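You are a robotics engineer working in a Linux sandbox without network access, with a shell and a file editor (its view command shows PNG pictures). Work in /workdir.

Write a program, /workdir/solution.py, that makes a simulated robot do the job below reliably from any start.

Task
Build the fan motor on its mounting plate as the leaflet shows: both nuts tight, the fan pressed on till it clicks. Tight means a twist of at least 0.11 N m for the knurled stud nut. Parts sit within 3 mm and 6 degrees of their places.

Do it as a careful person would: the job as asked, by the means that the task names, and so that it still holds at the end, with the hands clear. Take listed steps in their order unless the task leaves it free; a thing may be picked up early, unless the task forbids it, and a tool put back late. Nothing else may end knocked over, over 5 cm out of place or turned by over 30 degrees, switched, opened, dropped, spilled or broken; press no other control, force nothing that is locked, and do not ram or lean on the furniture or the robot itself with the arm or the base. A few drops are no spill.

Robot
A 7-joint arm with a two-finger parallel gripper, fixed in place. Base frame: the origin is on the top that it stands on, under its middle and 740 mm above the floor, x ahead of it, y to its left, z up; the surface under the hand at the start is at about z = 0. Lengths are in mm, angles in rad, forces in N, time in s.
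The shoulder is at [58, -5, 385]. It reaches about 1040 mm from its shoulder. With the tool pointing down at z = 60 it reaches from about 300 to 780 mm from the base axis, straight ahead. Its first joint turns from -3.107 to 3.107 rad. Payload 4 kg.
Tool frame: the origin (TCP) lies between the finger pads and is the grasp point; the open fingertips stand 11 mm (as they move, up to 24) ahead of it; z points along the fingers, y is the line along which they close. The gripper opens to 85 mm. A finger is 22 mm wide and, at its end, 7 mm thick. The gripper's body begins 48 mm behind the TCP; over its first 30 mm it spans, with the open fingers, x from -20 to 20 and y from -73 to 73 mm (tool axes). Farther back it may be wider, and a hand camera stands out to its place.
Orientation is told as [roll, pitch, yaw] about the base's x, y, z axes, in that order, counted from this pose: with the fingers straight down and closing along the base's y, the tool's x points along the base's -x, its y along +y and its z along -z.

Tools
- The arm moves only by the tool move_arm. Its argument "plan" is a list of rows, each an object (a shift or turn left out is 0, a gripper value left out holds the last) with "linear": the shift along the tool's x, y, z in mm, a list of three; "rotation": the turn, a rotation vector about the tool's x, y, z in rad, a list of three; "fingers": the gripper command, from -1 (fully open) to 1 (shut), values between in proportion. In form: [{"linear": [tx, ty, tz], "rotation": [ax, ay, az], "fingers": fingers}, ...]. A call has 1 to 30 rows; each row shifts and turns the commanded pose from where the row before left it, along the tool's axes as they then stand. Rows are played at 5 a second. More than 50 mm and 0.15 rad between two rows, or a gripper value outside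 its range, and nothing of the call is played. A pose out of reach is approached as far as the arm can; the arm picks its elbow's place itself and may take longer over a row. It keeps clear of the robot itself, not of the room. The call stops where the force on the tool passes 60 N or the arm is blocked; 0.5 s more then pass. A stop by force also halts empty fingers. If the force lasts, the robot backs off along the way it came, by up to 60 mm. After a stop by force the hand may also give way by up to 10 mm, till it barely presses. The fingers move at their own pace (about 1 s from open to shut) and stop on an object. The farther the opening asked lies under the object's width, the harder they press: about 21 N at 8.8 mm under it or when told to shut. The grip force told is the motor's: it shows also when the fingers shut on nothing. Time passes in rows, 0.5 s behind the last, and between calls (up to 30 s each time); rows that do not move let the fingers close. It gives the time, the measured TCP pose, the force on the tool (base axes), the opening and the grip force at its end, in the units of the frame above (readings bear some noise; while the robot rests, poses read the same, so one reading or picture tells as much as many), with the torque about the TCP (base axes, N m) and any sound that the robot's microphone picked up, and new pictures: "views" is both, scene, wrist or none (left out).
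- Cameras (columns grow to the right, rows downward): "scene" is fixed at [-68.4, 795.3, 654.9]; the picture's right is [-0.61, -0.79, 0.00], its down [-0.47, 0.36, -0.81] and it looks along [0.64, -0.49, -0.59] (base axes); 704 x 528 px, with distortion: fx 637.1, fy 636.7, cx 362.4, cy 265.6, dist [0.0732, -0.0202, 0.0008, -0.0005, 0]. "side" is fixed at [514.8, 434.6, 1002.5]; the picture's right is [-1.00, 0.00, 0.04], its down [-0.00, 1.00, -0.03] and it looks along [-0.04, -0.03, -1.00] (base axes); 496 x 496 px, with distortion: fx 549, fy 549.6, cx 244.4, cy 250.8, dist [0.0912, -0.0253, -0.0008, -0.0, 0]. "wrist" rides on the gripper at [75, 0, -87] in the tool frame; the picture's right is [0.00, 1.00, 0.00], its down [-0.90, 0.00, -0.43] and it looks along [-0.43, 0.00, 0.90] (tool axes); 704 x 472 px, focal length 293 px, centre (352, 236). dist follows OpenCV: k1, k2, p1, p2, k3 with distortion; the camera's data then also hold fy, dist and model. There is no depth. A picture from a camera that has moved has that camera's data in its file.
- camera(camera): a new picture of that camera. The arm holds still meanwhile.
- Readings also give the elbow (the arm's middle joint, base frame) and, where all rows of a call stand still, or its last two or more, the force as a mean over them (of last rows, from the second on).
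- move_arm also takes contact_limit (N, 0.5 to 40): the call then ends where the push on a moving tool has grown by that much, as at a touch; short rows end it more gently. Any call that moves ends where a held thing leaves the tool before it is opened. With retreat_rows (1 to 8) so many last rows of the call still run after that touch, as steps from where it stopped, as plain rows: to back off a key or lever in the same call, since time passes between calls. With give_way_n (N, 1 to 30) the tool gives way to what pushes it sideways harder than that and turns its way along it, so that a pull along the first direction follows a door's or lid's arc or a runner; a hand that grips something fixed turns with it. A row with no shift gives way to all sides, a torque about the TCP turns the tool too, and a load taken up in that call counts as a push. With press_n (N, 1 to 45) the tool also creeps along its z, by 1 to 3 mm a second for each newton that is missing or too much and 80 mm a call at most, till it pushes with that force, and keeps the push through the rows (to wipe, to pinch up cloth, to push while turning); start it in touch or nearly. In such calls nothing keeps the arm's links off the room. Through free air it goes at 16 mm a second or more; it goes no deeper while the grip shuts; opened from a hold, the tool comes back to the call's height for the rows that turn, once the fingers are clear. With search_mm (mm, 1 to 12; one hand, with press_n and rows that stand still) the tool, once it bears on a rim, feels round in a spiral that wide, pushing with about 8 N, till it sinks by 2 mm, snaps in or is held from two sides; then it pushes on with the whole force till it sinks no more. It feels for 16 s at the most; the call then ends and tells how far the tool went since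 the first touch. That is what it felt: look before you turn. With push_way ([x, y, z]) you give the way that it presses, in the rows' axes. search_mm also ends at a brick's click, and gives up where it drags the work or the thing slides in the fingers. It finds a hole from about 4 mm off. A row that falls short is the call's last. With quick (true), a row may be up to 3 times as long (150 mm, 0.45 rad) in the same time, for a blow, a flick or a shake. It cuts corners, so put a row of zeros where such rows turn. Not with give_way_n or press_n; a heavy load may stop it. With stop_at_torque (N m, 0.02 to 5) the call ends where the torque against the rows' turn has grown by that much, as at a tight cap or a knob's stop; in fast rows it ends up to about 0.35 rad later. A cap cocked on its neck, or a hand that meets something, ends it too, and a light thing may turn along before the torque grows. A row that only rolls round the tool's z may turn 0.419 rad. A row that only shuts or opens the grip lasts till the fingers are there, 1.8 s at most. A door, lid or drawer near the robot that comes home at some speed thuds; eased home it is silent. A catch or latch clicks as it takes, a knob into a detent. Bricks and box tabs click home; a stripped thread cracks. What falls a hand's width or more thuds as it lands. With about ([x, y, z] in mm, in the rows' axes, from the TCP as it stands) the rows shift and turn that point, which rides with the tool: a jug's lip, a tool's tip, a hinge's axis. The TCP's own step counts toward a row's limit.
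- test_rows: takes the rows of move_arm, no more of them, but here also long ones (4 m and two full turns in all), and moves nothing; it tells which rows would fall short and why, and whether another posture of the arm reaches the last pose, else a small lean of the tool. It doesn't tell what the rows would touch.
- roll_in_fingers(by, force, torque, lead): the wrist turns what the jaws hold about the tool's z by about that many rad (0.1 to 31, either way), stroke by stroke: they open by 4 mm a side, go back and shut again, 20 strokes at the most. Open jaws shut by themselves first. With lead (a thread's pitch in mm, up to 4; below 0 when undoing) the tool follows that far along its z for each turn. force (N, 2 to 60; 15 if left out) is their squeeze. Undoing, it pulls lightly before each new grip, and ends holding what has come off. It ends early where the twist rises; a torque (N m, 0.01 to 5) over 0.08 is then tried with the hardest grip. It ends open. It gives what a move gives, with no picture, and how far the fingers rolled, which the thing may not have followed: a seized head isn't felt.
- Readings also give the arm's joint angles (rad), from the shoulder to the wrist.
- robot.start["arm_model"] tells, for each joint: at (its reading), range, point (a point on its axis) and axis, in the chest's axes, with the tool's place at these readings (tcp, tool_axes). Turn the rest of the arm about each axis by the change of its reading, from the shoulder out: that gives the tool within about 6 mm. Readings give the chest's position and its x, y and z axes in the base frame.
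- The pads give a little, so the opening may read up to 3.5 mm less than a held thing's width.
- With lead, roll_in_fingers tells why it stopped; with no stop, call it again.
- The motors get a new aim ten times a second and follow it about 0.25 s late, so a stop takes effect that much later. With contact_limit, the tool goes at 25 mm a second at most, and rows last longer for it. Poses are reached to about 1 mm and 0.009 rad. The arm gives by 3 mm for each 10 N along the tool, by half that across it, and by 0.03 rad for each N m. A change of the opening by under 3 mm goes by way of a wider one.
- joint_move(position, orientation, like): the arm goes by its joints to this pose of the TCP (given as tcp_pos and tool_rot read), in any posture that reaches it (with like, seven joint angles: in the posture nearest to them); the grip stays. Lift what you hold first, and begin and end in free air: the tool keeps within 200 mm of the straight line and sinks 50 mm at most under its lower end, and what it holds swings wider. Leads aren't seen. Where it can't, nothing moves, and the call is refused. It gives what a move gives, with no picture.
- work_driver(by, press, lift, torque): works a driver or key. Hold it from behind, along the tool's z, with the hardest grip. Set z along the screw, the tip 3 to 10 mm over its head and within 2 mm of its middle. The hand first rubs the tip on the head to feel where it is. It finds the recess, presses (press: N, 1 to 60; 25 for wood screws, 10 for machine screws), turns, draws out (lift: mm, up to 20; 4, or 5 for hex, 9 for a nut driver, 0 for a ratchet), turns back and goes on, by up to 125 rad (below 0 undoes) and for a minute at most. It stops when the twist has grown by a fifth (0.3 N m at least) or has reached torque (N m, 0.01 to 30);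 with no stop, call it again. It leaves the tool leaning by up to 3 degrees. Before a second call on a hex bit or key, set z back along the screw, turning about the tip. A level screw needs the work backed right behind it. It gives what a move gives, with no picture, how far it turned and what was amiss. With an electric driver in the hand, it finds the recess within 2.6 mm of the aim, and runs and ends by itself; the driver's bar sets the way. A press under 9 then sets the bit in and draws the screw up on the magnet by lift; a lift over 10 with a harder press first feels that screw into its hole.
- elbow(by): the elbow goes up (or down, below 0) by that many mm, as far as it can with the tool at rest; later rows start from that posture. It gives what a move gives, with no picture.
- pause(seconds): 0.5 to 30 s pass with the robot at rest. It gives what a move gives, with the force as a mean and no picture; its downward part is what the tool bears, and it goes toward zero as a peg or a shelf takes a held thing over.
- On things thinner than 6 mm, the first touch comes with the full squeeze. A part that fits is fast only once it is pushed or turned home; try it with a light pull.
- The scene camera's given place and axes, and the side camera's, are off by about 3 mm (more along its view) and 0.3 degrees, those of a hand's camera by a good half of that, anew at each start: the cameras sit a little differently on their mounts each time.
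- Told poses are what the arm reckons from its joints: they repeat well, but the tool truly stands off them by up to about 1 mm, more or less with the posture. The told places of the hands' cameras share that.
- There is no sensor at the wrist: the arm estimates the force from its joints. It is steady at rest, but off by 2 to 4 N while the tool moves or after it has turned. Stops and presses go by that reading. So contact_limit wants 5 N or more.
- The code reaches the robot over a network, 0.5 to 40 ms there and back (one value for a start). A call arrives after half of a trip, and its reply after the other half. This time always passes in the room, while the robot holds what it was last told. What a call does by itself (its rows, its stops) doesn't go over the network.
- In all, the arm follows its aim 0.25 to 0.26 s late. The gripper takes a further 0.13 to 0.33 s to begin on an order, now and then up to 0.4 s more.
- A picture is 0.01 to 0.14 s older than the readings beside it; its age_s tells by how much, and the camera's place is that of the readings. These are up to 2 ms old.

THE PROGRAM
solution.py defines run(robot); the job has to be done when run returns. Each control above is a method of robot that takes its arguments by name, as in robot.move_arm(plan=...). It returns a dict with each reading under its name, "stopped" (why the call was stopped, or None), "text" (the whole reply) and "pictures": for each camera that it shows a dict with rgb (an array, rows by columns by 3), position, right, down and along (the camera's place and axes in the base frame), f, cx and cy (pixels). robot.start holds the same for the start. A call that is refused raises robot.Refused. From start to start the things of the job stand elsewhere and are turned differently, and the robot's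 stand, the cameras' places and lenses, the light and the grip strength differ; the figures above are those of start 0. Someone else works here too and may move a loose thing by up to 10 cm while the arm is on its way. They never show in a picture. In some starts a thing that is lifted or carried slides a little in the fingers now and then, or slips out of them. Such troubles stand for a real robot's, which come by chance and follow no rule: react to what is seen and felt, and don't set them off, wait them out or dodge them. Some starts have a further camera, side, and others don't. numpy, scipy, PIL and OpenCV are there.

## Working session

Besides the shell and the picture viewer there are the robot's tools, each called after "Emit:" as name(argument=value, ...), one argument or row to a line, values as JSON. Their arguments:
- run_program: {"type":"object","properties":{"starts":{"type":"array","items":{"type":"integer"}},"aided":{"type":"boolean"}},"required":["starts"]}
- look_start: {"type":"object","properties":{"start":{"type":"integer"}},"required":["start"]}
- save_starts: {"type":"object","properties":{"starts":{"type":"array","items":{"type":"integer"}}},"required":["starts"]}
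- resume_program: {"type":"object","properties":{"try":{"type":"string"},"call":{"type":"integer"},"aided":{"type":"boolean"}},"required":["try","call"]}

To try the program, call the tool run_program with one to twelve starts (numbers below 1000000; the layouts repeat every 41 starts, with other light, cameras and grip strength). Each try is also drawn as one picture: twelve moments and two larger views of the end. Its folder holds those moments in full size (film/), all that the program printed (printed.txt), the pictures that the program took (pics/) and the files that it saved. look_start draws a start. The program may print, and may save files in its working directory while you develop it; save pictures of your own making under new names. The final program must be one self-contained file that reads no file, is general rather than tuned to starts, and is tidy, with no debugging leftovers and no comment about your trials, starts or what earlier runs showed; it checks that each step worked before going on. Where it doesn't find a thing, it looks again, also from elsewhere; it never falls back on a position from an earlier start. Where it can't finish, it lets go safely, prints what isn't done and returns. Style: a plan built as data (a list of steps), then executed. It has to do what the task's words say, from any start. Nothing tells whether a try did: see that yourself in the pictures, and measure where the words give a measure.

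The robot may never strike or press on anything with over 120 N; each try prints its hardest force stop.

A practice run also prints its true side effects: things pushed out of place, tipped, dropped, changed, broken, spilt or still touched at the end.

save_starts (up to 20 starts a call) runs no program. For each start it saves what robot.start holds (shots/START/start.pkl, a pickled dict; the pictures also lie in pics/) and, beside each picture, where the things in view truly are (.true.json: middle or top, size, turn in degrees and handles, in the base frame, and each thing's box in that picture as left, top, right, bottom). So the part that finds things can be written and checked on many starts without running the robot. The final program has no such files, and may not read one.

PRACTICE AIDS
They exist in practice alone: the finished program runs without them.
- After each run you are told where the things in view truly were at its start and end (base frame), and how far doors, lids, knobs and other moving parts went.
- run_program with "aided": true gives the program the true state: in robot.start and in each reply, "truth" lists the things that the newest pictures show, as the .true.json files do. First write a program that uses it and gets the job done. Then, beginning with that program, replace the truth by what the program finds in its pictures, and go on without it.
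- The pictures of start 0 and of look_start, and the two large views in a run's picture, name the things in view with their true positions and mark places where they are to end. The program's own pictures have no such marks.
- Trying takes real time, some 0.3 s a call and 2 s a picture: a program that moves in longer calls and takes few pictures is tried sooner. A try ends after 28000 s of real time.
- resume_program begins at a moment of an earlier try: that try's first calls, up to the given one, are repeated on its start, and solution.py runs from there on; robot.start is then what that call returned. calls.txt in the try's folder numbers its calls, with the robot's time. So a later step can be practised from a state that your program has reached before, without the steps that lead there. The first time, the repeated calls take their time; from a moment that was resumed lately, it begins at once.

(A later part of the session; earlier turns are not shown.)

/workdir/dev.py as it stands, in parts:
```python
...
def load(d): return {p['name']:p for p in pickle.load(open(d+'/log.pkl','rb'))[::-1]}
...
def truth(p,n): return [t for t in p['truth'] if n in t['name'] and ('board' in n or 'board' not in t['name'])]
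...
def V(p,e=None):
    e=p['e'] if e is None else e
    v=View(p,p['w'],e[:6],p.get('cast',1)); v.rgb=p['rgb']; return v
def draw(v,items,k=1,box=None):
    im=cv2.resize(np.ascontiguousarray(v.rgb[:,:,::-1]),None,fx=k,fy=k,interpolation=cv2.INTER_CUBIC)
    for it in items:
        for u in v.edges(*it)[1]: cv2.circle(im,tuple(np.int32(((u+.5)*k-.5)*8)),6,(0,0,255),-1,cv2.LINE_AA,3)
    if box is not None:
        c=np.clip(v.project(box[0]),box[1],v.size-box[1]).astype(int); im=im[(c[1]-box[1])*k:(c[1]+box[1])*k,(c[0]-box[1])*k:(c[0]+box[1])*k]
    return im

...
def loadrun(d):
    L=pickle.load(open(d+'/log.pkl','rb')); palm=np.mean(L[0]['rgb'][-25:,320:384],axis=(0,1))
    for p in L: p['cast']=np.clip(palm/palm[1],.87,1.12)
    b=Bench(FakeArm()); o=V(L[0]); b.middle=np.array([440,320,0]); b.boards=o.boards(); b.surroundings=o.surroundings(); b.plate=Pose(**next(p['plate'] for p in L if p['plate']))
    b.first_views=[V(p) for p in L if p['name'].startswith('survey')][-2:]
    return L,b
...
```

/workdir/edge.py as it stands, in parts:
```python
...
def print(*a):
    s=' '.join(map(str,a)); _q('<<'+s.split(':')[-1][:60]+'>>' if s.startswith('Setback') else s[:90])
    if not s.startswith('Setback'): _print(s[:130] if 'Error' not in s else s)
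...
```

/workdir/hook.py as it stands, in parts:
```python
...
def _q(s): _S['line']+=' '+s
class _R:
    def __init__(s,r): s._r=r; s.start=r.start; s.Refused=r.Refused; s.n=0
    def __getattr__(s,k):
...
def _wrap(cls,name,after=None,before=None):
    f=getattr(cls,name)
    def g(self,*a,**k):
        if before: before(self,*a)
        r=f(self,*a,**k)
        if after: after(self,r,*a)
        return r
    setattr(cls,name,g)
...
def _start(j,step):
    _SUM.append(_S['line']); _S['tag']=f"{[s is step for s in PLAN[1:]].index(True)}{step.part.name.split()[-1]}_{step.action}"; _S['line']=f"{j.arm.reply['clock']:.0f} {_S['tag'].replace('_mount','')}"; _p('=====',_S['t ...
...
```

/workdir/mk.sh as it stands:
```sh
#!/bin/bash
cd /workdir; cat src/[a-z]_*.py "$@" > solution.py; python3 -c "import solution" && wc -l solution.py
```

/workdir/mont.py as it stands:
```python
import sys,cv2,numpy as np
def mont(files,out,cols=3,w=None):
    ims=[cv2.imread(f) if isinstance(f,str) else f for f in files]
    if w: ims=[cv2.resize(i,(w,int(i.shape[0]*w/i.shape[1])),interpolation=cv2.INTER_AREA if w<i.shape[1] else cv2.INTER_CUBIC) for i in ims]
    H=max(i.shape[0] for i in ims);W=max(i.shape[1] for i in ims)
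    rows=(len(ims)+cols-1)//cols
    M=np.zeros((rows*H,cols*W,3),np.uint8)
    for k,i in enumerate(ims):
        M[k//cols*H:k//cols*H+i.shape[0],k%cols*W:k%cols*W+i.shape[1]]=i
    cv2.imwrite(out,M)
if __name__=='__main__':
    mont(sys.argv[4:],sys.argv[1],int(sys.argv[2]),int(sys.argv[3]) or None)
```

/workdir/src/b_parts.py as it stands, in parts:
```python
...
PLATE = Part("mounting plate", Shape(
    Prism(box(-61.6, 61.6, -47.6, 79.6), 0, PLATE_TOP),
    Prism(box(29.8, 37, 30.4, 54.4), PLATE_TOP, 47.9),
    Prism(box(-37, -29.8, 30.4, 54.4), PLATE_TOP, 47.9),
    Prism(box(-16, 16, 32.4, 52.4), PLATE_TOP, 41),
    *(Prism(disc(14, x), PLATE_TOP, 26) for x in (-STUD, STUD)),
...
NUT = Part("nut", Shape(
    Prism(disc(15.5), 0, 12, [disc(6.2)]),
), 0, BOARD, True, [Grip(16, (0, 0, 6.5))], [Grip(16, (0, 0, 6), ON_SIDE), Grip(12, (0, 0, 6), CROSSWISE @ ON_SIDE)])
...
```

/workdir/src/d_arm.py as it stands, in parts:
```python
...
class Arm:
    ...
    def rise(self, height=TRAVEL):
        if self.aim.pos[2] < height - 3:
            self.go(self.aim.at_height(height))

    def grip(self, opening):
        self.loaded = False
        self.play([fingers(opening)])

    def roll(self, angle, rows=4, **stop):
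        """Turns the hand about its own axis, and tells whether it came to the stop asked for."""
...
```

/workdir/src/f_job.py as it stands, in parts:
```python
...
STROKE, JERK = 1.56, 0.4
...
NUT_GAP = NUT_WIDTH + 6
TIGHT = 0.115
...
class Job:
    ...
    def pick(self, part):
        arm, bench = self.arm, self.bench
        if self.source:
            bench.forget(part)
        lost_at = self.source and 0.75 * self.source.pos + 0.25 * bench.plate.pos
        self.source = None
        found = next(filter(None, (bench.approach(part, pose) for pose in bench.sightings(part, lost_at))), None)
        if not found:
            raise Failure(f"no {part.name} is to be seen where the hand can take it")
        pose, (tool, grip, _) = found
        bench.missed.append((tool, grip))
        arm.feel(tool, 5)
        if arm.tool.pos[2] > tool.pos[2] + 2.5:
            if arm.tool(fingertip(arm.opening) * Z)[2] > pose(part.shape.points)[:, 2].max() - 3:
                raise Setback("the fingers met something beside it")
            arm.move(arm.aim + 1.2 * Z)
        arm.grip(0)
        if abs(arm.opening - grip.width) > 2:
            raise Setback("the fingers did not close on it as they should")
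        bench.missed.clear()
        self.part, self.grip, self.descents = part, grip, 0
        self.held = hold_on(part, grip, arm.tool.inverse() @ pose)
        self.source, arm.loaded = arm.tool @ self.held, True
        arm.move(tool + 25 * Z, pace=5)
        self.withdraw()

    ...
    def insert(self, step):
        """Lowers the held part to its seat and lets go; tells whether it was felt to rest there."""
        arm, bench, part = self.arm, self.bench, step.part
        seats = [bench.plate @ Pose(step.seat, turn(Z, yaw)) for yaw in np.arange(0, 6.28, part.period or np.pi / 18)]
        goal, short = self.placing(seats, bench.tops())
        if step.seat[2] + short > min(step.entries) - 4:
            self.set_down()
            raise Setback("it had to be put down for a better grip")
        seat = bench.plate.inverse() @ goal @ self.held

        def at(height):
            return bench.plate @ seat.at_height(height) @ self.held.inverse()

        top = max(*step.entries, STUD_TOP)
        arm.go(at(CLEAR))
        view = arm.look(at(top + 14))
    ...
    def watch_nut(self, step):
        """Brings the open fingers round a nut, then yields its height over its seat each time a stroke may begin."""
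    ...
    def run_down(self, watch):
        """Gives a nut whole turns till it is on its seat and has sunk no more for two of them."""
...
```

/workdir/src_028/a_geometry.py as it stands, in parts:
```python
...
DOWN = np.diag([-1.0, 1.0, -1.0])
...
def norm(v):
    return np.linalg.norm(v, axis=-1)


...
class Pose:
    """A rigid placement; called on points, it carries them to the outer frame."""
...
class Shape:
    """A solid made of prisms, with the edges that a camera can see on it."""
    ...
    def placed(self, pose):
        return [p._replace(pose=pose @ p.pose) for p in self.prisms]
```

Emit:
run_program(
  starts=[71,72,73,74,75,76,77,78],
  aided=true,
)

```text
start 71: the program ran to its end; ended at 702 s after 447 calls; force stops 0; side effects: none; picture: runs/036_start71/film.png
truly, at the start (base frame, mm): bearing bracket middle [737.0, 380.0, 19.0], turned 172.0 degrees; bearing bracket middle [634.0, 393.0, 19.0], turned 172.0 degrees; stud spacer middle [302.0, 283.0, 15.0], turned 179.0 degrees; stud spacer middle [260.0, 284.0, 15.0], turned 179.0 degrees; stud spacer middle [303.0, 330.0, 15.0], turned 179.0 degrees; stud spacer middle [261.0, 331.0, 15.0], turned 179.0 degrees; laminated motor frame middle [723.0, 291.0, 17.0], turned 172.0 degrees; field coil middle [624.0, 303.0, 24.0], turned 178.0 degrees; rotor middle [167.0, 396.0, 63.0], turned 179.0 degrees; knurled stud nut middle [295.0, 391.0, 14.0], turned 179.0 degrees; knurled stud nut middle [243.0, 392.0, 14.0], turned 179.0 degrees; fan middle [172.0, 307.0, 21.0], turned 179.0 degrees; motor leaflet middle [455.0, 65.0, 133.0], turned 169.0 degrees; motor mounting plate middle [440.0, 320.0, 52.0], turned 180.0 degrees; core board middle [678.0,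 331.0, 8.0], turned 172.0 degrees; rotor board middle [223.0, 340.0, 12.0], turned 179.0 degrees
truly, at the end (base frame, mm): bearing bracket middle [737.0, 380.0, 19.0], turned 172.0 degrees; bearing bracket middle [440.0, 304.0, 30.0], turned -180.0 degrees; stud spacer middle [411.0, 304.0, 41.0], turned -91.0 degrees; stud spacer middle [469.0, 304.0, 73.0], turned 178.0 degrees; stud spacer middle [469.0, 304.0, 41.0], turned -94.0 degrees; stud spacer middle [437.0, 459.0, 6.0], turned -92.0 degrees; laminated motor frame middle [440.0, 320.0, 57.0], turned -180.0 degrees; field coil middle [440.0, 346.0, 57.0], turned -180.0 degrees; rotor middle [440.0, 304.0, 73.0], turned 179.0 degrees; knurled stud nut middle [295.0, 391.0, 14.0], turned 179.0 degrees; knurled stud nut middle [243.0, 392.0, 14.0], turned 179.0 degrees; fan middle [172.0, 307.0, 21.0], turned 179.0 degrees; motor mounting plate middle [440.0, 320.0, 52.0], turned 180.0 degrees; rotor board middle [223.0, 340.0, 12.0], turned 179.0 degrees; core board middle [678.0, 331.0, 8.0], turned 172.0 degrees; motor leaflet middle [455.0, 65.0, 133.0], turned 169.0 degrees
Stopped, as every attempt went wrong. Not done: mount the second upper spacer, mount the upper bracket, mount the first nut, tight

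start 72: the program ran to its end; ended at 692 s after 511 calls; force stops 0; side effects: none; picture: runs/036_start72/film.png
truly, at the start (base frame, mm): bearing bracket middle [686.0, 386.0, 19.0], turned 175.0 degrees; bearing bracket middle [583.0, 396.0, 19.0], turned 175.0 degrees; stud spacer middle [295.0, 255.0, 15.0], turned 171.0 degrees; stud spacer middle [253.0, 261.0, 15.0], turned 171.0 degrees; stud spacer middle [302.0, 301.0, 15.0], turned 171.0 degrees; stud spacer middle [261.0, 308.0, 15.0], turned 171.0 degrees; laminated motor frame middle [676.0, 297.0, 17.0], turned 175.0 degrees; field coil middle [576.0, 305.0, 24.0], turned -179.0 degrees; rotor middle [175.0, 384.0, 63.0], turned 171.0 degrees; knurled stud nut middle [301.0, 362.0, 14.0], turned 171.0 degrees; knurled stud nut middle [250.0, 370.0, 14.0], turned 171.0 degrees; fan middle [169.0, 296.0, 21.0], turned 171.0 degrees; rotor board middle [224.0, 322.0, 12.0], turned 171.0 degrees
truly, at the end (base frame, mm): bearing bracket middle [440.0, 304.0, 84.0], turned 180.0 degrees; bearing bracket middle [440.0, 304.0, 30.0], turned 180.0 degrees; stud spacer middle [411.0, 304.0, 73.0], turned -80.0 degrees; stud spacer middle [469.0, 304.0, 73.0], turned 171.0 degrees; stud spacer middle [469.0, 304.0, 41.0], turned 169.0 degrees; stud spacer middle [411.0, 304.0, 41.0], turned 173.0 degrees; laminated motor frame middle [440.0, 320.0, 57.0], turned -180.0 degrees; field coil middle [440.0, 346.0, 57.0], turned -180.0 degrees; rotor middle [440.0, 304.0, 73.0], turned 170.0 degrees; knurled stud nut middle [469.0, 304.0, 99.0], turned 167.0 degrees; knurled stud nut middle [411.0, 304.0, 99.0], turned -89.0 degrees; fan middle [169.0, 296.0, 21.0], turned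 171.0 degrees; motor mounting plate middle [440.0, 320.0, 52.0], turned 180.0 degrees; motor leaflet middle [456.0, 95.0, 133.0], turned 176.0 degrees; rotor board middle [224.0, 322.0, 12.0], turned 171.0 degrees; core board middle [629.0, 335.0, 8.0], turned 175.0 degrees
The motor is built: both nuts are tight and the fan has clicked on.

start 73: the program ran to its end; ended at 847 s after 608 calls; force stops 0; side effects: none; picture: runs/036_start73/film.png
truly, at the start (base frame, mm): bearing bracket middle [696.0, 395.0, 19.0], turned 179.0 degrees; bearing bracket middle [592.0, 396.0, 19.0], turned 179.0 degrees; stud spacer middle [312.0, 290.0, 15.0], turned -170.0 degrees; stud spacer middle [270.0, 283.0, 15.0], turned -170.0 degrees; stud spacer middle [304.0, 336.0, 15.0], turned -170.0 degrees; stud spacer middle [262.0, 329.0, 15.0], turned -170.0 degrees; laminated motor frame middle [693.0, 305.0, 17.0], turned 179.0 degrees; field coil middle [593.0, 305.0, 24.0], turned -175.0 degrees; rotor middle [157.0, 374.0, 63.0], turned -170.0 degrees; knurled stud nut middle [284.0, 393.0, 14.0], turned -170.0 degrees; knurled stud nut middle [233.0, 385.0, 14.0], turned -170.0 degrees; fan middle [180.0, 289.0, 21.0], turned -170.0 degrees; motor leaflet middle [430.0, 99.0, 133.0], turned -180.0 degrees
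truly, at the end (base frame, mm): bearing bracket middle [440.0, 303.0, 84.0], turned -180.0 degrees; bearing bracket middle [440.0, 303.0, 30.0], turned -180.0 degrees; stud spacer middle [469.0, 304.0, 41.0], turned 60.0 degrees; stud spacer middle [469.0, 303.0, 73.0], turned -78.0 degrees; stud spacer middle [411.0, 303.0, 41.0], turned 173.0 degrees; stud spacer middle [411.0, 303.0, 73.0], turned -78.0 degrees; laminated motor frame middle [440.0, 319.0, 57.0], turned -180.0 degrees; field coil middle [440.0, 345.0, 57.0], turned -180.0 degrees; rotor middle [440.0, 303.0, 73.0], turned -170.0 degrees; knurled stud nut middle [469.0, 303.0, 94.0], turned -137.0 degrees; knurled stud nut middle [411.0, 304.0, 99.0], turned -81.0 degrees; fan middle [180.0, 289.0, 21.0], turned -170.0 degrees; motor mounting plate middle [440.0, 320.0, 52.0], turned -180.0 degrees; motor leaflet middle [430.0, 99.0, 133.0], turned -180.0 degrees; rotor board middle [224.0, 331.0, 12.0], turned -170.0 degrees; core board middle [644.0, 339.0, 8.0], turned 179.0 degrees
The motor is built: both nuts are tight and the fan has clicked on.

start 74: the program ran to its end; ended at 584 s after 398 calls; force stops 0; side effects: none; picture: runs/036_start74/film.png
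truly, at the start (base frame, mm): bearing bracket middle [698.0, 351.0, 19.0], turned 173.0 degrees; bearing bracket middle [594.0, 364.0, 19.0], turned 173.0 degrees; stud spacer middle [306.0, 296.0, 15.0], turned -174.0 degrees; stud spacer middle [264.0, 292.0, 15.0], turned -174.0 degrees; stud spacer middle [301.0, 343.0, 15.0], turned -174.0 degrees; stud spacer middle [259.0, 338.0, 15.0], turned -174.0 degrees; laminated motor frame middle [685.0, 262.0, 17.0], turned 173.0 degrees; field coil middle [585.0, 273.0, 24.0], turned 179.0 degrees; rotor middle [157.0, 390.0, 63.0], turned -174.0 degrees; knurled stud nut middle [284.0, 402.0, 14.0], turned -174.0 degrees; knurled stud nut middle [233.0, 396.0, 14.0], turned -174.0 degrees; fan middle [174.0, 303.0, 21.0], turned -174.0 degrees; motor leaflet middle [449.0, 86.0, 133.0], turned 179.0 degrees
truly, at the end (base frame, mm): bearing bracket middle [698.0, 351.0, 19.0], turned 173.0 degrees; bearing bracket middle [440.0, 304.0, 30.0], turned 180.0 degrees; stud spacer middle [470.0, 304.0, 41.0], turned -167.0 degrees; stud spacer middle [411.0, 304.0, 41.0], turned -174.0 degrees; stud spacer middle [454.0, 312.0, 41.0], turned -173.0 degrees; stud spacer middle [470.0, 304.0, 73.0], turned -82.0 degrees; laminated motor frame middle [440.0, 320.0, 57.0], turned 180.0 degrees; field coil middle [440.0, 346.0, 57.0], turned -180.0 degrees; rotor middle [439.0, 303.0, 75.0], turned -173.0 degrees; knurled stud nut middle [284.0, 402.0, 14.0], turned -174.0 degrees; knurled stud nut middle [233.0, 396.0, 14.0], turned -174.0 degrees; fan middle [174.0, 303.0, 21.0], turned -174.0 degrees; motor mounting plate middle [440.0, 320.0, 52.0], turned -180.0 degrees; rotor board middle [221.0, 342.0, 12.0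], turned -174.0 degrees; motor leaflet middle [441.0, 71.0, 133.0], turned -178.0 degrees; core board middle [639.0, 302.0, 8.0], turned 173.0 degrees
Stopped, as no spacer is to be seen where the hand can take it. Not done: mount the second upper spacer, mount the upper bracket,

start 75: the program ran to its end; ended at 917 s after 670 calls; force stops 0; side effects: none; picture: runs/036_start75/film.png
truly, at the start (base frame, mm): bearing bracket middle [692.0, 362.0, 19.0], turned 172.0 degrees; bearing bracket middle [589.0, 376.0, 19.0], turned 172.0 degrees; stud spacer middle [304.0, 302.0, 15.0], turned -174.0 degrees; stud spacer middle [262.0, 297.0, 15.0], turned -174.0 degrees; stud spacer middle [299.0, 348.0, 15.0], turned -174.0 degrees; stud spacer middle [257.0, 344.0, 15.0], turned -174.0 degrees; laminated motor frame middle [677.0, 273.0, 17.0], turned 172.0 degrees; field coil middle [578.0, 286.0, 24.0], turned 178.0 degrees; rotor middle [156.0, 396.0, 63.0], turned -174.0 degrees; knurled stud nut middle [283.0, 407.0, 14.0], turned -174.0 degrees; knurled stud nut middle [232.0, 402.0, 14.0], turned -174.0 degrees; fan middle [172.0, 310.0, 21.0], turned -174.0 degrees; motor leaflet middle [431.0, 85.0, 133.0], turned 179.0 degrees
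truly, at the end (base frame, mm): bearing bracket middle [440.0, 304.0, 84.0], turned -180.0 degrees; bearing bracket middle [440.0, 304.0, 30.0], turned -179.0 degrees; stud spacer middle [469.0, 304.0, 41.0], turned -68.0 degrees; stud spacer middle [411.0, 304.0, 41.0], turned 9.0 degrees; stud spacer middle [411.0, 304.0, 73.0], turned -8.0 degrees; stud spacer middle [470.0, 304.0, 73.0], turned -166.0 degrees; laminated motor frame middle [440.0, 320.0, 57.0], turned 180.0 degrees; field coil middle [440.0, 346.0, 57.0], turned 180.0 degrees; rotor middle [440.0, 304.0, 73.0], turned -173.0 degrees; knurled stud nut middle [469.0, 304.0, 99.0], turned 86.0 degrees; knurled stud nut middle [412.0, 303.0, 94.0], turned -34.0 degrees; fan middle [172.0, 310.0, 21.0], turned -174.0 degrees; motor mounting plate middle [440.0, 320.0, 52.0], turned -180.0 degrees; motor leaflet middle [431.0, 85.0, 133.0], turned 179.0 degrees; rotor board middle [219.0, 349.0, 12.0], turned -174.0 degrees; core board middle [632.0, 314.0, 8.0], turned 172.0 degrees
The motor is built: both nuts are tight and the fan has clicked on.

start 76: the program ran to its end; ended at 944 s after 705 calls; force stops 0; side effects: none; picture: runs/036_start76/film.png
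truly, at the start (base frame, mm): bearing bracket middle [729.0, 371.0, 19.0], turned -174.0 degrees; bearing bracket middle [626.0, 360.0, 19.0], turned -174.0 degrees; stud spacer middle [358.0, 303.0, 15.0], turned -173.0 degrees; stud spacer middle [317.0, 298.0, 15.0], turned -173.0 degrees; stud spacer middle [352.0, 349.0, 15.0], turned -173.0 degrees; stud spacer middle [311.0, 344.0, 15.0], turned -173.0 degrees; laminated motor frame middle [737.0, 282.0, 17.0], turned -174.0 degrees; field coil middle [638.0, 270.0, 24.0], turned -168.0 degrees; rotor middle [208.0, 394.0, 63.0], turned -173.0 degrees; knurled stud nut middle [335.0, 408.0, 14.0], turned -173.0 degrees; knurled stud nut middle [283.0, 401.0, 14.0], turned -173.0 degrees; fan middle [226.0, 307.0, 21.0], turned -173.0 degrees; rotor board middle [272.0, 347.0, 12.0], turned -173.0 degrees
truly, at the end (base frame, mm): bearing bracket middle [490.0, 304.0, 84.0], turned -180.0 degrees; bearing bracket middle [490.0, 304.0, 30.0], turned -180.0 degrees; stud spacer middle [519.0, 303.0, 41.0], turned -166.0 degrees; stud spacer middle [461.0, 304.0, 41.0], turned -173.0 degrees; stud spacer middle [461.0, 304.0, 73.0], turned 173.0 degrees; stud spacer middle [520.0, 304.0, 73.0], turned 51.0 degrees; laminated motor frame middle [490.0, 319.0, 57.0], turned -180.0 degrees; field coil middle [490.0, 346.0, 57.0], turned -180.0 degrees; rotor middle [490.0, 303.0, 73.0], turned -172.0 degrees; knurled stud nut middle [520.0, 304.0, 94.0], turned 14.0 degrees; knurled stud nut middle [490.0, 459.0, 6.0], turned -171.0 degrees; fan middle [226.0, 307.0, 21.0], turned -173.0 degrees; motor mounting plate middle [490.0, 320.0, 52.0], turned 180.0 degrees; core board middle [683.0, 310.0, 8.0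], turned -173.0 degrees; rotor board middle [272.0, 347.0, 12.0], turned -173.0 degrees; motor leaflet middle [462.0, 76.0, 133.0], turned 178.0 degrees
Stopped, as every attempt went wrong. Not done: mount the first nut, tighten the first nut, mount the second nut, tighten the seco

start 77: the program ran to its end; ended at 923 s after 680 calls; force stops 0; side effects: none; picture: runs/036_start77/film.png
truly, at the start (base frame, mm): bearing bracket middle [707.0, 384.0, 19.0], turned -177.0 degrees; bearing bracket middle [603.0, 379.0, 19.0], turned -177.0 degrees; stud spacer middle [290.0, 276.0, 15.0], turned 172.0 degrees; stud spacer middle [249.0, 282.0, 15.0], turned 172.0 degrees; stud spacer middle [297.0, 323.0, 15.0], turned 172.0 degrees; stud spacer middle [255.0, 329.0, 15.0], turned 172.0 degrees; laminated motor frame middle [709.0, 294.0, 17.0], turned -177.0 degrees; field coil middle [609.0, 288.0, 24.0], turned -171.0 degrees; rotor middle [169.0, 403.0, 63.0], turned 172.0 degrees; knurled stud nut middle [295.0, 384.0, 14.0], turned 172.0 degrees; knurled stud nut middle [244.0, 391.0, 14.0], turned 172.0 degrees; fan middle [164.0, 315.0, 21.0], turned 172.0 degrees; motor mounting plate middle [440.0, 320.0, 52.0], turned -180.0 degrees; motor leaflet middle [457.0, 52.0, 133.0], turned 175.0 degrees; rotor board middle [219.0, 342.0, 12.0], turned 172.0 degrees; core board middle [658.0, 326.0, 8.0], turned -177.0 degrees
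truly, at the end (base frame, mm): bearing bracket middle [440.0, 304.0, 84.0], turned -180.0 degrees; bearing bracket middle [440.0, 304.0, 30.0], turned 180.0 degrees; stud spacer middle [411.0, 304.0, 41.0], turned 165.0 degrees; stud spacer middle [469.0, 304.0, 73.0], turned 171.0 degrees; stud spacer middle [469.0, 304.0, 41.0], turned 100.0 degrees; stud spacer middle [412.0, 304.0, 73.0], turned 170.0 degrees; laminated motor frame middle [440.0, 320.0, 57.0], turned -180.0 degrees; field coil middle [440.0, 346.0, 57.0], turned -180.0 degrees; rotor middle [440.0, 304.0, 73.0], turned 171.0 degrees; knurled stud nut middle [411.0, 304.0, 99.0], turned 8.0 degrees; knurled stud nut middle [469.0, 304.0, 99.0], turned 172.0 degrees; fan middle [164.0, 315.0, 21.0], turned 171.0 degrees; motor mounting plate middle [440.0, 320.0, 52.0], turned -180.0 degrees; motor leaflet middle [463.0, 46.0, 133.0], turned 168.0 degrees; rotor board middle [219.0, 342.0, 12.0], turned 172.0 degrees; core board middle [657.0, 326.0, 8.0], turned -177.0 degrees
The motor is built: both nuts are tight and the fan has clicked on.

start 78: the program ran to its end; ended at 944 s after 697 calls; force stops 0; side effects: none; picture: runs/036_start78/film.png
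truly, at the start (base frame, mm): bearing bracket middle [700.0, 382.0, 19.0], turned -179.0 degrees; bearing bracket middle [596.0, 381.0, 19.0], turned -179.0 degrees; stud spacer middle [328.0, 257.0, 15.0], turned -178.0 degrees; stud spacer middle [286.0, 256.0, 15.0], turned -178.0 degrees; stud spacer middle [327.0, 304.0, 15.0], turned -178.0 degrees; stud spacer middle [285.0, 303.0, 15.0], turned -178.0 degrees; laminated motor frame middle [699.0, 292.0, 17.0], turned -179.0 degrees; field coil middle [599.0, 290.0, 24.0], turned -173.0 degrees; rotor middle [187.0, 362.0, 63.0], turned -178.0 degrees; knurled stud nut middle [315.0, 364.0, 14.0], turned -178.0 degrees; knurled stud nut middle [263.0, 362.0, 14.0], turned -178.0 degrees; fan middle [198.0, 274.0, 21.0], turned -178.0 degrees; motor mounting plate middle [440.0, 320.0, 52.0], turned 180.0 degrees; motor leaflet middle [466.0, 65.0, 133.0], turned 174.0 degrees; core board middle [648.0, 326.0, 8.0], turned -179.0 degrees; rotor board middle [247.0, 310.0, 12.0], turned -178.0 degrees
truly, at the end (base frame, mm): bearing bracket middle [441.0, 304.0, 84.0], turned -180.0 degrees; bearing bracket middle [441.0, 304.0, 30.0], turned -180.0 degrees; stud spacer middle [411.0, 304.0, 41.0], turned -175.0 degrees; stud spacer middle [412.0, 304.0, 73.0], turned -85.0 degrees; stud spacer middle [469.0, 305.0, 41.0], turned -175.0 degrees; stud spacer middle [469.0, 304.0, 73.0], turned 17.0 degrees; laminated motor frame middle [441.0, 320.0, 57.0], turned -180.0 degrees; field coil middle [441.0, 346.0, 57.0], turned -180.0 degrees; rotor middle [441.0, 304.0, 73.0], turned -178.0 degrees; knurled stud nut middle [469.0, 304.0, 99.0], turned 163.0 degrees; knurled stud nut middle [414.0,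 304.0, 105.0], turned -174.0 degrees; fan middle [198.0, 275.0, 21.0], turned -178.0 degrees; motor mounting plate middle [440.0, 320.0, 52.0], turned -180.0 degrees; motor leaflet middle [466.0, 65.0, 133.0], turned 174.0 degrees; rotor board middle [247.0, 310.0, 12.0], turned -178.0 degrees; core board middle [642.0, 326.0, 8.0], turned -177.0 degrees
The motor is built: both nuts are tight and the fan has clicked on.
```

```bash
cd /workdir
for s in 71 72 73 74 75 76 77 78; do echo "== $s"; grep -E "spacer|nut" runs/036_start$s/sum.txt | sed -E 's/^[0-9]+ //; s/ P0\.[0-9]+\([-0-9. ]+/ /g; s/A0\.[0-9]+\([^)]*\) g1[36]\/0\/0.00 PUT/PUT/; s/<< put.>>//; s/\([-0-9. ]+\)//g; s/it had to be put down for a better grip/regrip/; s/the fingers met something beside it/met/' | awk '{k=$1; $1=""; if(k!=p){printf "\n%s",k}; p=k; printf "%s |",$0}' | cut -c1-560; echo; done
```

```text
== 71

1spacer A0.82 g13/0/0.00 << it slipped out of the fingers.>> | A0.64T89 g13/0/0.65 short2.8 H0.60s0.2 F1 |
2spacer PUT0[622 389] | A0.81 g13/0/0.00 H0.68s-0.5 F1 |
6spacer A0.37X A0.37X PUT0[267 247] | A0.81 g13/0/0.00 H0.61s-0.7 F1 |
7spacer A0.77T89 g13/0/0.65 PUT1[276 252] | A0.51T89 g13/0/0.65 short9.0 H0.59s2.1 << the plate had to be found again.>> | short5.5 H0.60s-0.1 << the plate had to be found again.>> | short5.7 H0.64s0.2 << the plate had to be found again.>> | short5.4 H0.59s-0.3 << the plate had to be found again.>> | short6.0 H0.60s0.1 << the plate had to be found again.>> | short5.9 H0.61s0.2 << the plate had to be found again.>> | short5.6 H0.63s-0.1 << the plate had to be found again.>> | short5.8 H0.65s0.1 << the plate had to be found again.>> | short5.6 H0.63s-0.1 <

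== 72

1spacer PUT0[370 280] | A0.87 g13/7/0.00 H0.73s-1.1 F1 |
2spacer PUT1[332 392] | A0.85 g13/0/0.00 H0.77s-0.9 F1 |
6spacer A0.89 g13/0/0.00 << it slipped out of the fingers.>> | A0.89 g13/0/0.00 H0.77s-1.1 F1 |
7spacer A0.26X A0.40X A0.51T89 g13/0/0.90 << the arm was held up on its way.>> | short3.8 H0.43s0.3 F0 S0.88 -0.0 |
9nut PUT0[325 254] | A0.91 g16/0/0.00 H0.79s-1.0 F1 |
11nut A0.06 g16/0/0.00 << the fingers did not close on it as they should.>> | PUT0[533 251] | A0.75T34 g16/0/0.50 H0.78s-1.1 F1 The motor is built: both nuts are tight and the fan has clicked on. |

== 73

1spacer PUT1[503 367] | A0.75T89 g13/0/0.24 shortinf DOWN shortinf shortinf shortinf << regrip.>> | A0.67T89 g13/0/0.90 short2.6 H0.48s-1.5 F0 S0.78 -0.2 |
2spacer A0.40X A0.34X A0.28X A0.36X A0.52X PUT0[338 315] | A0.88 g13/-7/0.00 H0.61s-0.5 F1 |
6spacer A0.40X PUT0[648 245] | A0.84 g13/-7/0.00 H0.62s-0.6 F1 |
7spacer A0.34X A0.42X A0.34X PUT0[556 247] | A0.81 g13/-7/0.00 H0.60s-0.5 F1 |
9nut PUT1[599 253] | A0.60T89 g16/0/0.65 H0.60s-0.9 << the plate had to be found again.>> | short1.2 H0.59s0.1 F1 |
11nut PUT0[585 246] | A0.78 g16/-7/0.00 H0.64s-0.9 F1 The motor is built: both nuts are tight and the fan has clicked on. |

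== 74

1spacer PUT0[543 390] | A0.88 g13/7/0.00 H0.77s-0.3 F1 |
2spacer A0.35X A0.30X A0.31X A0.88 g13/0/0.00 << it slipped out of the fingers.>> | A0.88 g13/0/0.00 H0.76s-0.7 F1 |
6spacer PUT0[562 218] | A0.78 g13/-7/0.00 H0.67s-0.8 F1 |
7spacer A0.34X A0.32X A0.38X A0.37X A0.36X A0.37X A0.29X A0.00X A0.16X A0.46X A0.25X A0.24X Stopped, as no spacer is to be seen where the hand can take it. Not done: mount the second |

== 75

1spacer PUT1[531 241] | A0.65T89 g13/0/0.50 shortinf DOWN shortinf shortinf << regrip.>> | A0.68T89 g13/0/0.90 short5.1 H0.45s0.2 F0 S0.86 -0.1 |
2spacer A0.41X A0.38X A0.41X A0.41X PUT1[326 295] | A0.87 g13/0/0.00 << it slipped out of the fingers.>> | S0.29 0.1 A0.55T89 g13/0/0.90 H0.48s-1.1 F0 S0.71 -0.1 |
6spacer PUT1[664 223] | A0.83 g13/0/0.00 H0.78s-0.8 F1 |
7spacer A0.38X A0.51T89 g13/0/0.65 << it slipped out of the fingers.>> | A0.26X A0.60T89 g13/0/0.90 PUT1[677 300] | A0.58T89 g13/0/0.90 short2.9 H0.47s0.1 F0 S0.86 -0.0 |
9nut PUT0[536 231] | A0.83 g16/-7/0.00 << it slipped out of the fingers.>> | S0.35 0.0 A0.75 g16/0/0.00 H0.81s-2.0 F1 |
11nut PUT1[537 365] | A0.93 g16/-7/0.00 H0.77s-0.4 F0 S0.62 -0.9 The motor is built: both nuts are tight and the fan has clicked on. |

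== 76

1spacer PUT0[570 369] | A0.86 g13/0/0.00 H0.87s-1.4 F1 |
2spacer A0.39X A0.40X A0.44T89 g13/0/0.65 << the fingers did not close on it as they should.>> | A0.33X A0.41X PUT1[371 370] | A0.86 g13/0/0.00 H0.91s-0.4 F1 |
6spacer PUT1[427 349] | A0.68T89 g13/0/0.90 short8.6 H0.42s0.4 SEARCH F0 S0.81 -0.0 |
7spacer A0.41X A0.55T89 g13/0/0.90 PUT0[422 292] | A0.57T80 g13/0/0.90 short6.6 H0.71s0.5 F0 S0.83 -0.2 |
9nut PUT1[375 345] | A0.93 g16/0/0.00 H0.89s-0.1 F0 S0.30 0.5 << it does not sit on its place.>> | S0.26 0.4 A0.92 g16/0/0.00 H0.87s3.1 << it stuck on its way down.>> | H0.88s-0.1 << it stuck on its way down.>> | DOWN A0.96 g16/0/0.00 H0.88s-0.9 << it stuck on its way down.>> | H0.88s-0.0 << it stuck on its way down.>> | DOWN A0.96 g16/0/0.00 H0.88s0.8 << it stuck on its way down.>> | H0.87s-0.0 << it stuck on its way down.>> | DOWN A0.92 g16/0/0.00 H0.87s-0.3 << it stuck on its way down.>> | H0.87s-0.0 << it stuck on its way down.>> Stopped, as every at

== 77

1spacer PUT1[500 298] | A0.26T89 g13/0/0.90 << the fingers did not close on it as they should.>> | A0.40X A0.69T89 g13/-7/0.15 shortinf DOWN shortinf shortinf shortinf shortinf << regrip.>> | A0.55T89 g13/0/0.90 short5.2 H0.45s0.3 F0 S0.80 -0.2 |
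2spacer A0.41X A0.41X PUT0[545 353] | A0.75 g13/7/0.00 H0.94s-0.3 F1 |
6spacer A0.39X A0.42X A0.25X PUT1[201 276] | A0.85 g13/0/0.00 H0.92s-0.4 F1 |
7spacer PUT0[550 246] | A0.85 g13/7/0.00 H0.95s-0.4 F1 |
9nut PUT1[309 262] | A0.68T104 g16/-7/0.15 shortinf DOWN shortinf shortinf shortinf << regrip.>> | A0.87 g16/0/0.00 H0.95s-0.5 F1 |
11nut A0.72T89 g16/0/0.90 PUT0[331 363] | << the arm was held up on its way.>> | A0.93 g16/-7/0.00 H0.86s-1.1 F1 The motor is built: both nuts are tight and the fan has clicked on. |

== 78

1spacer PUT0[509 274] | A0.92 g13/-7/0.00 H0.69s-0.1 F1 |
2spacer A0.26T89 g13/0/0.90 << the fingers did not close on it as they should.>> | PUT0[353 326] | A0.89 g13/-7/0.00 H0.70s-0.2 F1 |
6spacer PUT1[544 393] | A0.73T77 g13/0/0.38 short7.4 H0.64s3.3 << it stuck on its way down.>> | short1.4 H0.63s-3.0 << it stuck on its way down.>> | DOWN short22.4 short56.1 short22.7 A0.65T89 g13/0/0.90 short8.3 H0.62s0.3 F0 S0.85 -0.3 |
7spacer A0.36X A0.34X A0.24T89 g13/0/0.90 << the fingers did not close on it as they should.>> | A0.23X A0.34T89 g13/7/0.15 << the fingers did not close on it as they should.>> | A0.27T89 g13/0/0.90 << the fingers did not close on it as they should.>> | A0.36T89 g14/0/0.00 << the fingers did not close on it as they should.>> | A0.35X PUT0[305 219] | A0.75 g13/-7/0.00 H0.74s-1.2 F1 |
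9nut PUT0[375 248] | A0.94 g16/7/0.00 H0.83s-0.1 F1 |
11nut PUT1[346 379] | A0.38 g16/-7/0.00 H0.34s0.0 SEARCH F1 The motor is built: both nuts are tight and the fan has clicked on. |
```

```bash
cd /workdir
cat > res1.py <<'E'

_ALL=PLAN
PLAN=[_ALL[0],_ALL[13],_ALL[11]]
_wrap(Bench,'__init__',lambda b,r,*a:setattr(b,'motor',Shape(*PLATE.shape.prisms,*[q for s in _ALL[1:10] for q in s.part.shape.placed(Pose(s.seat))])))
_wrap(Arm,'roll',lambda j,r,a,*x:a==JERK and _q('J%d'%r))
E
./mk.sh hook.py res1.py
```

```text
1372 solution.py
```

Emit:
resume_program(
  try="036_start73",
  call=608,
  aided=true,
)

```text
start 73: the program ran to its end; ended at 847 s after 0 calls; force stops 0; side effects: none; picture: runs/037_start73/film.png
truly, at the start (base frame, mm): bearing bracket middle [696.0, 395.0, 19.0], turned 179.0 degrees; bearing bracket middle [592.0, 396.0, 19.0], turned 179.0 degrees; stud spacer middle [312.0, 290.0, 15.0], turned -170.0 degrees; stud spacer middle [270.0, 283.0, 15.0], turned -170.0 degrees; stud spacer middle [304.0, 336.0, 15.0], turned -170.0 degrees; stud spacer middle [262.0, 329.0, 15.0], turned -170.0 degrees; laminated motor frame middle [693.0, 305.0, 17.0], turned 179.0 degrees; field coil middle [593.0, 305.0, 24.0], turned -175.0 degrees; rotor middle [157.0, 374.0, 63.0], turned -170.0 degrees; knurled stud nut middle [284.0, 393.0, 14.0], turned -170.0 degrees; knurled stud nut middle [233.0, 385.0, 14.0], turned -170.0 degrees; fan middle [180.0, 289.0, 21.0], turned -170.0 degrees; motor leaflet middle [430.0, 99.0, 133.0], turned -180.0 degrees
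truly, at the end (base frame, mm): bearing bracket middle [440.0, 303.0, 84.0], turned -180.0 degrees; bearing bracket middle [440.0, 303.0, 30.0], turned -180.0 degrees; stud spacer middle [469.0, 304.0, 41.0], turned 60.0 degrees; stud spacer middle [469.0, 303.0, 73.0], turned -78.0 degrees; stud spacer middle [411.0, 303.0, 41.0], turned 173.0 degrees; stud spacer middle [411.0, 303.0, 73.0], turned -78.0 degrees; laminated motor frame middle [440.0, 319.0, 57.0], turned -180.0 degrees; field coil middle [440.0, 345.0, 57.0], turned -180.0 degrees; rotor middle [440.0, 303.0, 73.0], turned -170.0 degrees; knurled stud nut middle [469.0, 303.0, 94.0], turned -137.0 degrees; knurled stud nut middle [411.0, 304.0, 99.0], turned -81.0 degrees; fan middle [180.0, 289.0, 21.0], turned -170.0 degrees; motor mounting plate middle [440.0, 320.0, 52.0], turned -180.0 degrees; motor leaflet middle [430.0, 99.0, 133.0], turned -180.0 degrees; rotor board middle [224.0, 331.0, 12.0], turned -170.0 degrees; core board middle [644.0, 339.0, 8.0], turned 179.0 degrees
^^
  File "solution.py", line 1297, in run
    job.carry_out(left[0])
    ~~~~~~~~~~~~~^^^^^^^^^
  File "solution.py", line 1061, in carry_out
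    return getattr(self, step.action)(step)
           ~~~~~~~~~~~~~~~~~~~~~~~~~~^^^^^^
  File "solution.py", line 1086, in find
    self.bench.survey()
    ~~~~~~~~~~~~~~~~~^^
  File "solution.py", line 774, in survey
    boards = View(arm.robot.start["pictures"]["scene"]).boards()
                  ~~~~~~~~~~~~~~~~~~~~~~~~~~~^^^^^^^^^
KeyError: 'scene'
```

```bash
cd /workdir && python - <<'E'
s=open('hook.py').read()
s=s.replace("s._r=r; s.start=r.start;","s._r=r; s.start=r.start if 'scene' in r.start.get('pictures',{}) else dict(r.pause(seconds=0.5),pictures=r.camera(camera='scene')['pictures']);")
open('hook.py','w').write(s)
E
./mk.sh hook.py res1.py; cat > t45.py <<'E'
from dev import *
ims=[]
for d,tag in (('036_start75','11nut'),('036_start76','9nut')):
    L,b=loadrun('runs/'+d); n=0
    for p in L:
        if p['name'].startswith(tag) and p['tcp'][2]<100 and n<3:
            t=min(truth(p,'nut'),key=lambda t:norm(np.subtract(t['centre'],p['tcp']))); print(p['name'],t); n+=1
            ims.append(draw(V(p),[],5,(np.array(t['centre']),36)))
mont(ims,'v/n.png',3)
E
python t45.py
```

```text
1372 solution.py
11nut_mount#102 {'name': 'knurled stud nut', 'centre': [231.0, 402.0, 14.0], 'size': [16.0, 16.0, 12.0], 'yaw': -174.0, 'tilt': 0, 'foot_top_z': [8.0, 20.0]}
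11nut_mount#106 {'name': 'knurled stud nut', 'centre': [513.0, 370.0, 6.0], 'size': [16.0, 16.0, 12.0], 'yaw': -34.0, 'tilt': 180, 'foot_top_z': [0.0, 12.0]}
9nut_mount#72 {'name': 'knurled stud nut', 'centre': [335.0, 408.0, 14.0], 'size': [16.0, 16.0, 12.0], 'yaw': -173.0, 'tilt': 0, 'foot_top_z': [8.0, 20.0]}
9nut_mount#76 {'name': 'knurled stud nut', 'centre': [403.0, 353.0, 6.0], 'size': [16.0, 16.0, 12.0], 'yaw': 16.0, 'tilt': 180, 'foot_top_z': [0.0, 12.0]}
9nut_mount#84 {'name': 'knurled stud nut', 'centre': [283.0, 401.0, 14.0], 'size': [16.0, 16.0, 12.0], 'yaw': -173.0, 'tilt': 0, 'foot_top_z': [8.0, 20.0]}
```

View /workdir/v/n.png

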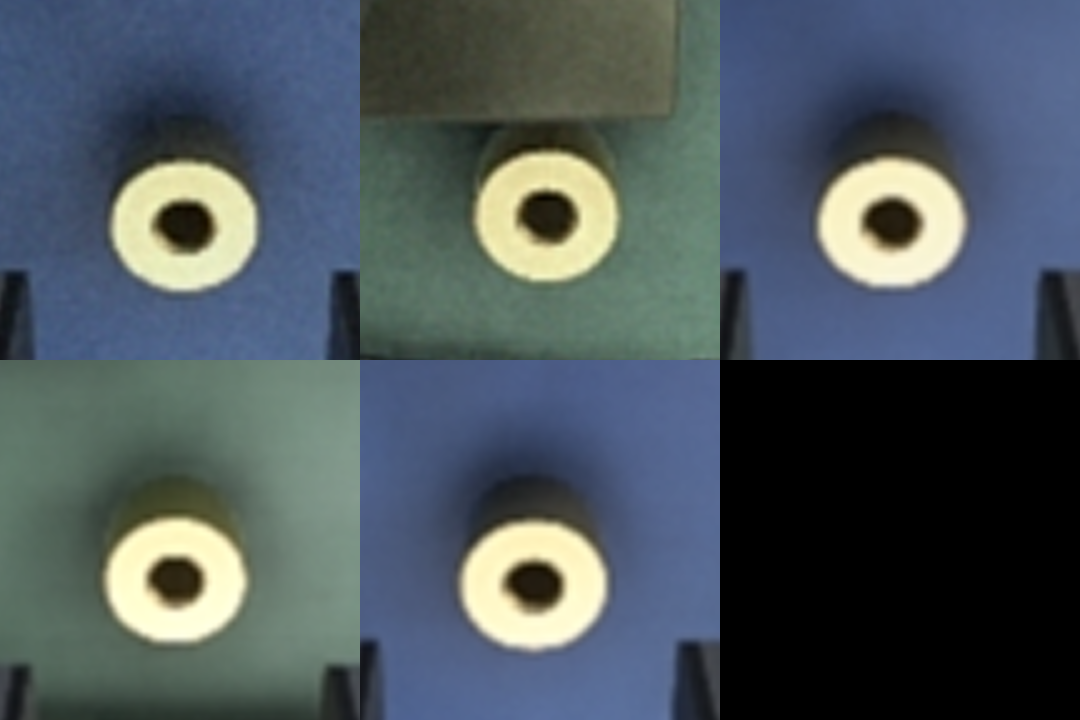

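Emit:
resume_program(
  try="036_start73",
  call=608,
  aided=true,
)

```text
start 73: the program ran to its end; ended at 1809 s after 406 calls; force stops 0; side effects: none; picture: runs/038_start73/film.png
truly, at the start (base frame, mm): bearing bracket middle [696.0, 395.0, 19.0], turned 179.0 degrees; bearing bracket middle [592.0, 396.0, 19.0], turned 179.0 degrees; stud spacer middle [312.0, 290.0, 15.0], turned -170.0 degrees; stud spacer middle [270.0, 283.0, 15.0], turned -170.0 degrees; stud spacer middle [304.0, 336.0, 15.0], turned -170.0 degrees; stud spacer middle [262.0, 329.0, 15.0], turned -170.0 degrees; laminated motor frame middle [693.0, 305.0, 17.0], turned 179.0 degrees; field coil middle [593.0, 305.0, 24.0], turned -175.0 degrees; rotor middle [157.0, 374.0, 63.0], turned -170.0 degrees; knurled stud nut middle [284.0, 393.0, 14.0], turned -170.0 degrees; knurled stud nut middle [233.0, 385.0, 14.0], turned -170.0 degrees; fan middle [180.0, 289.0, 21.0], turned -170.0 degrees; motor leaflet middle [430.0, 99.0, 133.0], turned -180.0 degrees
truly, at the end (base frame, mm): bearing bracket middle [440.0, 303.0, 84.0], turned 180.0 degrees; bearing bracket middle [440.0, 303.0, 30.0], turned 180.0 degrees; stud spacer middle [469.0, 303.0, 73.0], turned -78.0 degrees; stud spacer middle [411.0, 304.0, 41.0], turned 173.0 degrees; stud spacer middle [411.0, 303.0, 73.0], turned -78.0 degrees; laminated motor frame middle [440.0, 319.0, 57.0], turned 180.0 degrees; field coil middle [441.0, 346.0, 57.0], turned 180.0 degrees; rotor middle [440.0, 303.0, 73.0], turned -171.0 degrees; knurled stud nut middle [469.0, 304.0, 94.0], turned 83.0 degrees; knurled stud nut middle [411.0, 304.0, 94.0], turned -134.0 degrees; fan middle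 [180.0, 289.0, 21.0], turned -170.0 degrees; motor mounting plate middle [440.0, 320.0, 52.0], turned 180.0 degrees; motor leaflet middle [430.0, 99.0, 133.0], turned -180.0 degrees; core board middle [644.0, 339.0, 8.0], turned 179.0 degrees; rotor board middle [224.0, 331.0, 12.0], turned -170.0 degrees
The motor is built: both nuts are tight and the fan has clicked on.
```

```bash
cd /workdir; cat runs/038_start73/sum.txt; grep -oE " w 1[56]\.[0-9] [0-9.]+" runs/038_start73/trace.txt | tail -1; python - <<'E'
import pickle
for s in (71,72,73,75,76,77,78):
    L=pickle.load(open(f'runs/036_start{s}/log.pkl','rb'))
    print(s,[(t['name'][-4:],int(t['centre'][2]),t['tilt']) for t in max(L[-4:],key=lambda p:len(p['truth']))['truth'] if 'spacer' in t['name'] or 'nut' in t['name']])
E
```

```text
 cal 0.50 [0. 0. 0.] [441.4 303.8  -0.1] bias [1.  0.2 0.2] [-1.  -1.  -0.2] cal 0.52 [-0.3  0.2  0.2] [441.5 303.5  -0.1] bias [1.  0.1 0.1] [-1.3 -0.8 -0.1]
920 0nut_tighten P0.78(1.1 0.4 92.92/64/-81 92.06/61/-81 91.33/63/-80 90.74/64/-79 90.22/62/-77 89.01/66/-77 88.49/64/-75 87.92/64/-112 88.46/67/-114 J1 88.53/65/-117 J0 88.30/63/-121 J1 88.10/66/-125 J1 88.36/67/-128 J1 88.42/67/-131 J1
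1394 1nut_tighten P0.75(0.9 -0.1 88.17/66/-137 88.41/73/-138 88.48/70/-137 J0 88.30/68/132 J0 88.50/70/42 J0 88.49/68/-48 J0 88.28/68/-138 J1 88.18/70/147 J0 88.76/68/58 J0 88.18/66/-31 J1 88.27/67/-110 J0 88.33/70/164 J1
 w 16.0 42.8
71 [('acer', 41, 0), ('acer', 73, 0), ('acer', 41, 0), ('acer', 239, 127), (' nut', 14, 0), (' nut', 14, 0)]
72 [('acer', 73, 180), ('acer', 73, 0), ('acer', 41, 0), ('acer', 41, 0), (' nut', 99, 0), (' nut', 9, 35)]
73 [('acer', 41, 180), ('acer', 73, 0), ('acer', 41, 0), ('acer', 73, 0), (' nut', 94, 180), (' nut', 6, 0)]
75 [('acer', 41, 180), ('acer', 41, 0), ('acer', 73, 0), ('acer', 73, 0), (' nut', 99, 0), (' nut', 6, 180)]
76 [('acer', 41, 0), ('acer', 41, 0), ('acer', 73, 180), ('acer', 73, 0), (' nut', 94, 180), (' nut', 6, 0)]
77 [('acer', 41, 0), ('acer', 73, 0), ('acer', 41, 180), ('acer', 73, 0), (' nut', 6, 0), (' nut', 99, 0)]
78 [('acer', 41, 0), ('acer', 73, 0), ('acer', 41, 0), ('acer', 73, 0), (' nut', 99, 0), (' nut', 10, 39)]
```

```bash
cd /workdir
python - <<'E'
import json,glob
for f in sorted(glob.glob('runs/033_start70/pics/*wrist.json'),key=lambda f:int(f.split('/')[-1].split('_')[0]))[-19::6]: print(f,json.load(open(f))['position'])
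E
cat > res2.py <<'E'

PLAN=PLAN[:2]
def _t(self,step):
    _start(self,step)
    arm, watch = self.arm, self.watch_nut(step)
    self.run_down(watch)
    for _ in range(22):
        arm.grip(0); arm.roll(JERK, rows=2, stop_at_torque=TIGHT); arm.roll(STROKE - JERK, rows=210); arm.grip(NUT_GAP); next(watch)
    arm.rise()
Job.tighten=_t
E
./mk.sh hook.py res1.py res2.py
```

```text
runs/033_start70/pics/647_wrist.json [530.6, 345.5, 203.9]
runs/033_start70/pics/1665_wrist.json [529.7, 246.9, 211.2]
runs/033_start70/pics/1794_wrist.json [529.9, 246.0, 210.5]
runs/033_start70/pics/1922_wrist.json [530.3, 247.1, 210.4]
1382 solution.py
```

Emit:
resume_program(
  try="036_start73",
  call=608,
  aided=true,
)

```text
start 73: the program ran to its end; ended at 2354 s after 490 calls; force stops 0; side effects: none; picture: runs/039_start73/film.png
truly, at the start (base frame, mm): bearing bracket middle [696.0, 395.0, 19.0], turned 179.0 degrees; bearing bracket middle [592.0, 396.0, 19.0], turned 179.0 degrees; stud spacer middle [312.0, 290.0, 15.0], turned -170.0 degrees; stud spacer middle [270.0, 283.0, 15.0], turned -170.0 degrees; stud spacer middle [304.0, 336.0, 15.0], turned -170.0 degrees; stud spacer middle [262.0, 329.0, 15.0], turned -170.0 degrees; laminated motor frame middle [693.0, 305.0, 17.0], turned 179.0 degrees; field coil middle [593.0, 305.0, 24.0], turned -175.0 degrees; rotor middle [157.0, 374.0, 63.0], turned -170.0 degrees; knurled stud nut middle [284.0, 393.0, 14.0], turned -170.0 degrees; knurled stud nut middle [233.0, 385.0, 14.0], turned -170.0 degrees; fan middle [180.0, 289.0, 21.0], turned -170.0 degrees; motor leaflet middle [430.0, 99.0, 133.0], turned -180.0 degrees
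truly, at the end (base frame, mm): bearing bracket middle [439.0, 304.0, 84.0], turned 179.0 degrees; bearing bracket middle [440.0, 303.0, 30.0], turned 179.0 degrees; stud spacer middle [469.0, 303.0, 73.0], turned -79.0 degrees; stud spacer middle [411.0, 304.0, 41.0], turned 172.0 degrees; stud spacer middle [411.0, 304.0, 73.0], turned -79.0 degrees; laminated motor frame middle [440.0, 320.0, 57.0], turned 179.0 degrees; field coil middle [441.0, 346.0, 57.0], turned 179.0 degrees; rotor middle [439.0, 303.0, 73.0], turned -172.0 degrees; knurled stud nut middle [469.0, 303.0, 94.0], turned -138.0 degrees; knurled stud nut middle [411.0, 304.0, 94.0], turned -165.0 degrees; fan middle [180.0, 289.0, 21.0], turned -170.0 degrees; motor mounting plate middle [440.0, 320.0, 52.0], turned 179.0 degrees; motor leaflet middle [430.0, 99.0, 133.0], turned -180.0 degrees; rotor board middle [224.0, 331.0, 12.0], turned -170.0 degrees; core board middle [644.0, 339.0, 8.0], turned 179.0 degrees
The motor is built: both nuts are tight and the fan has clicked on.
```

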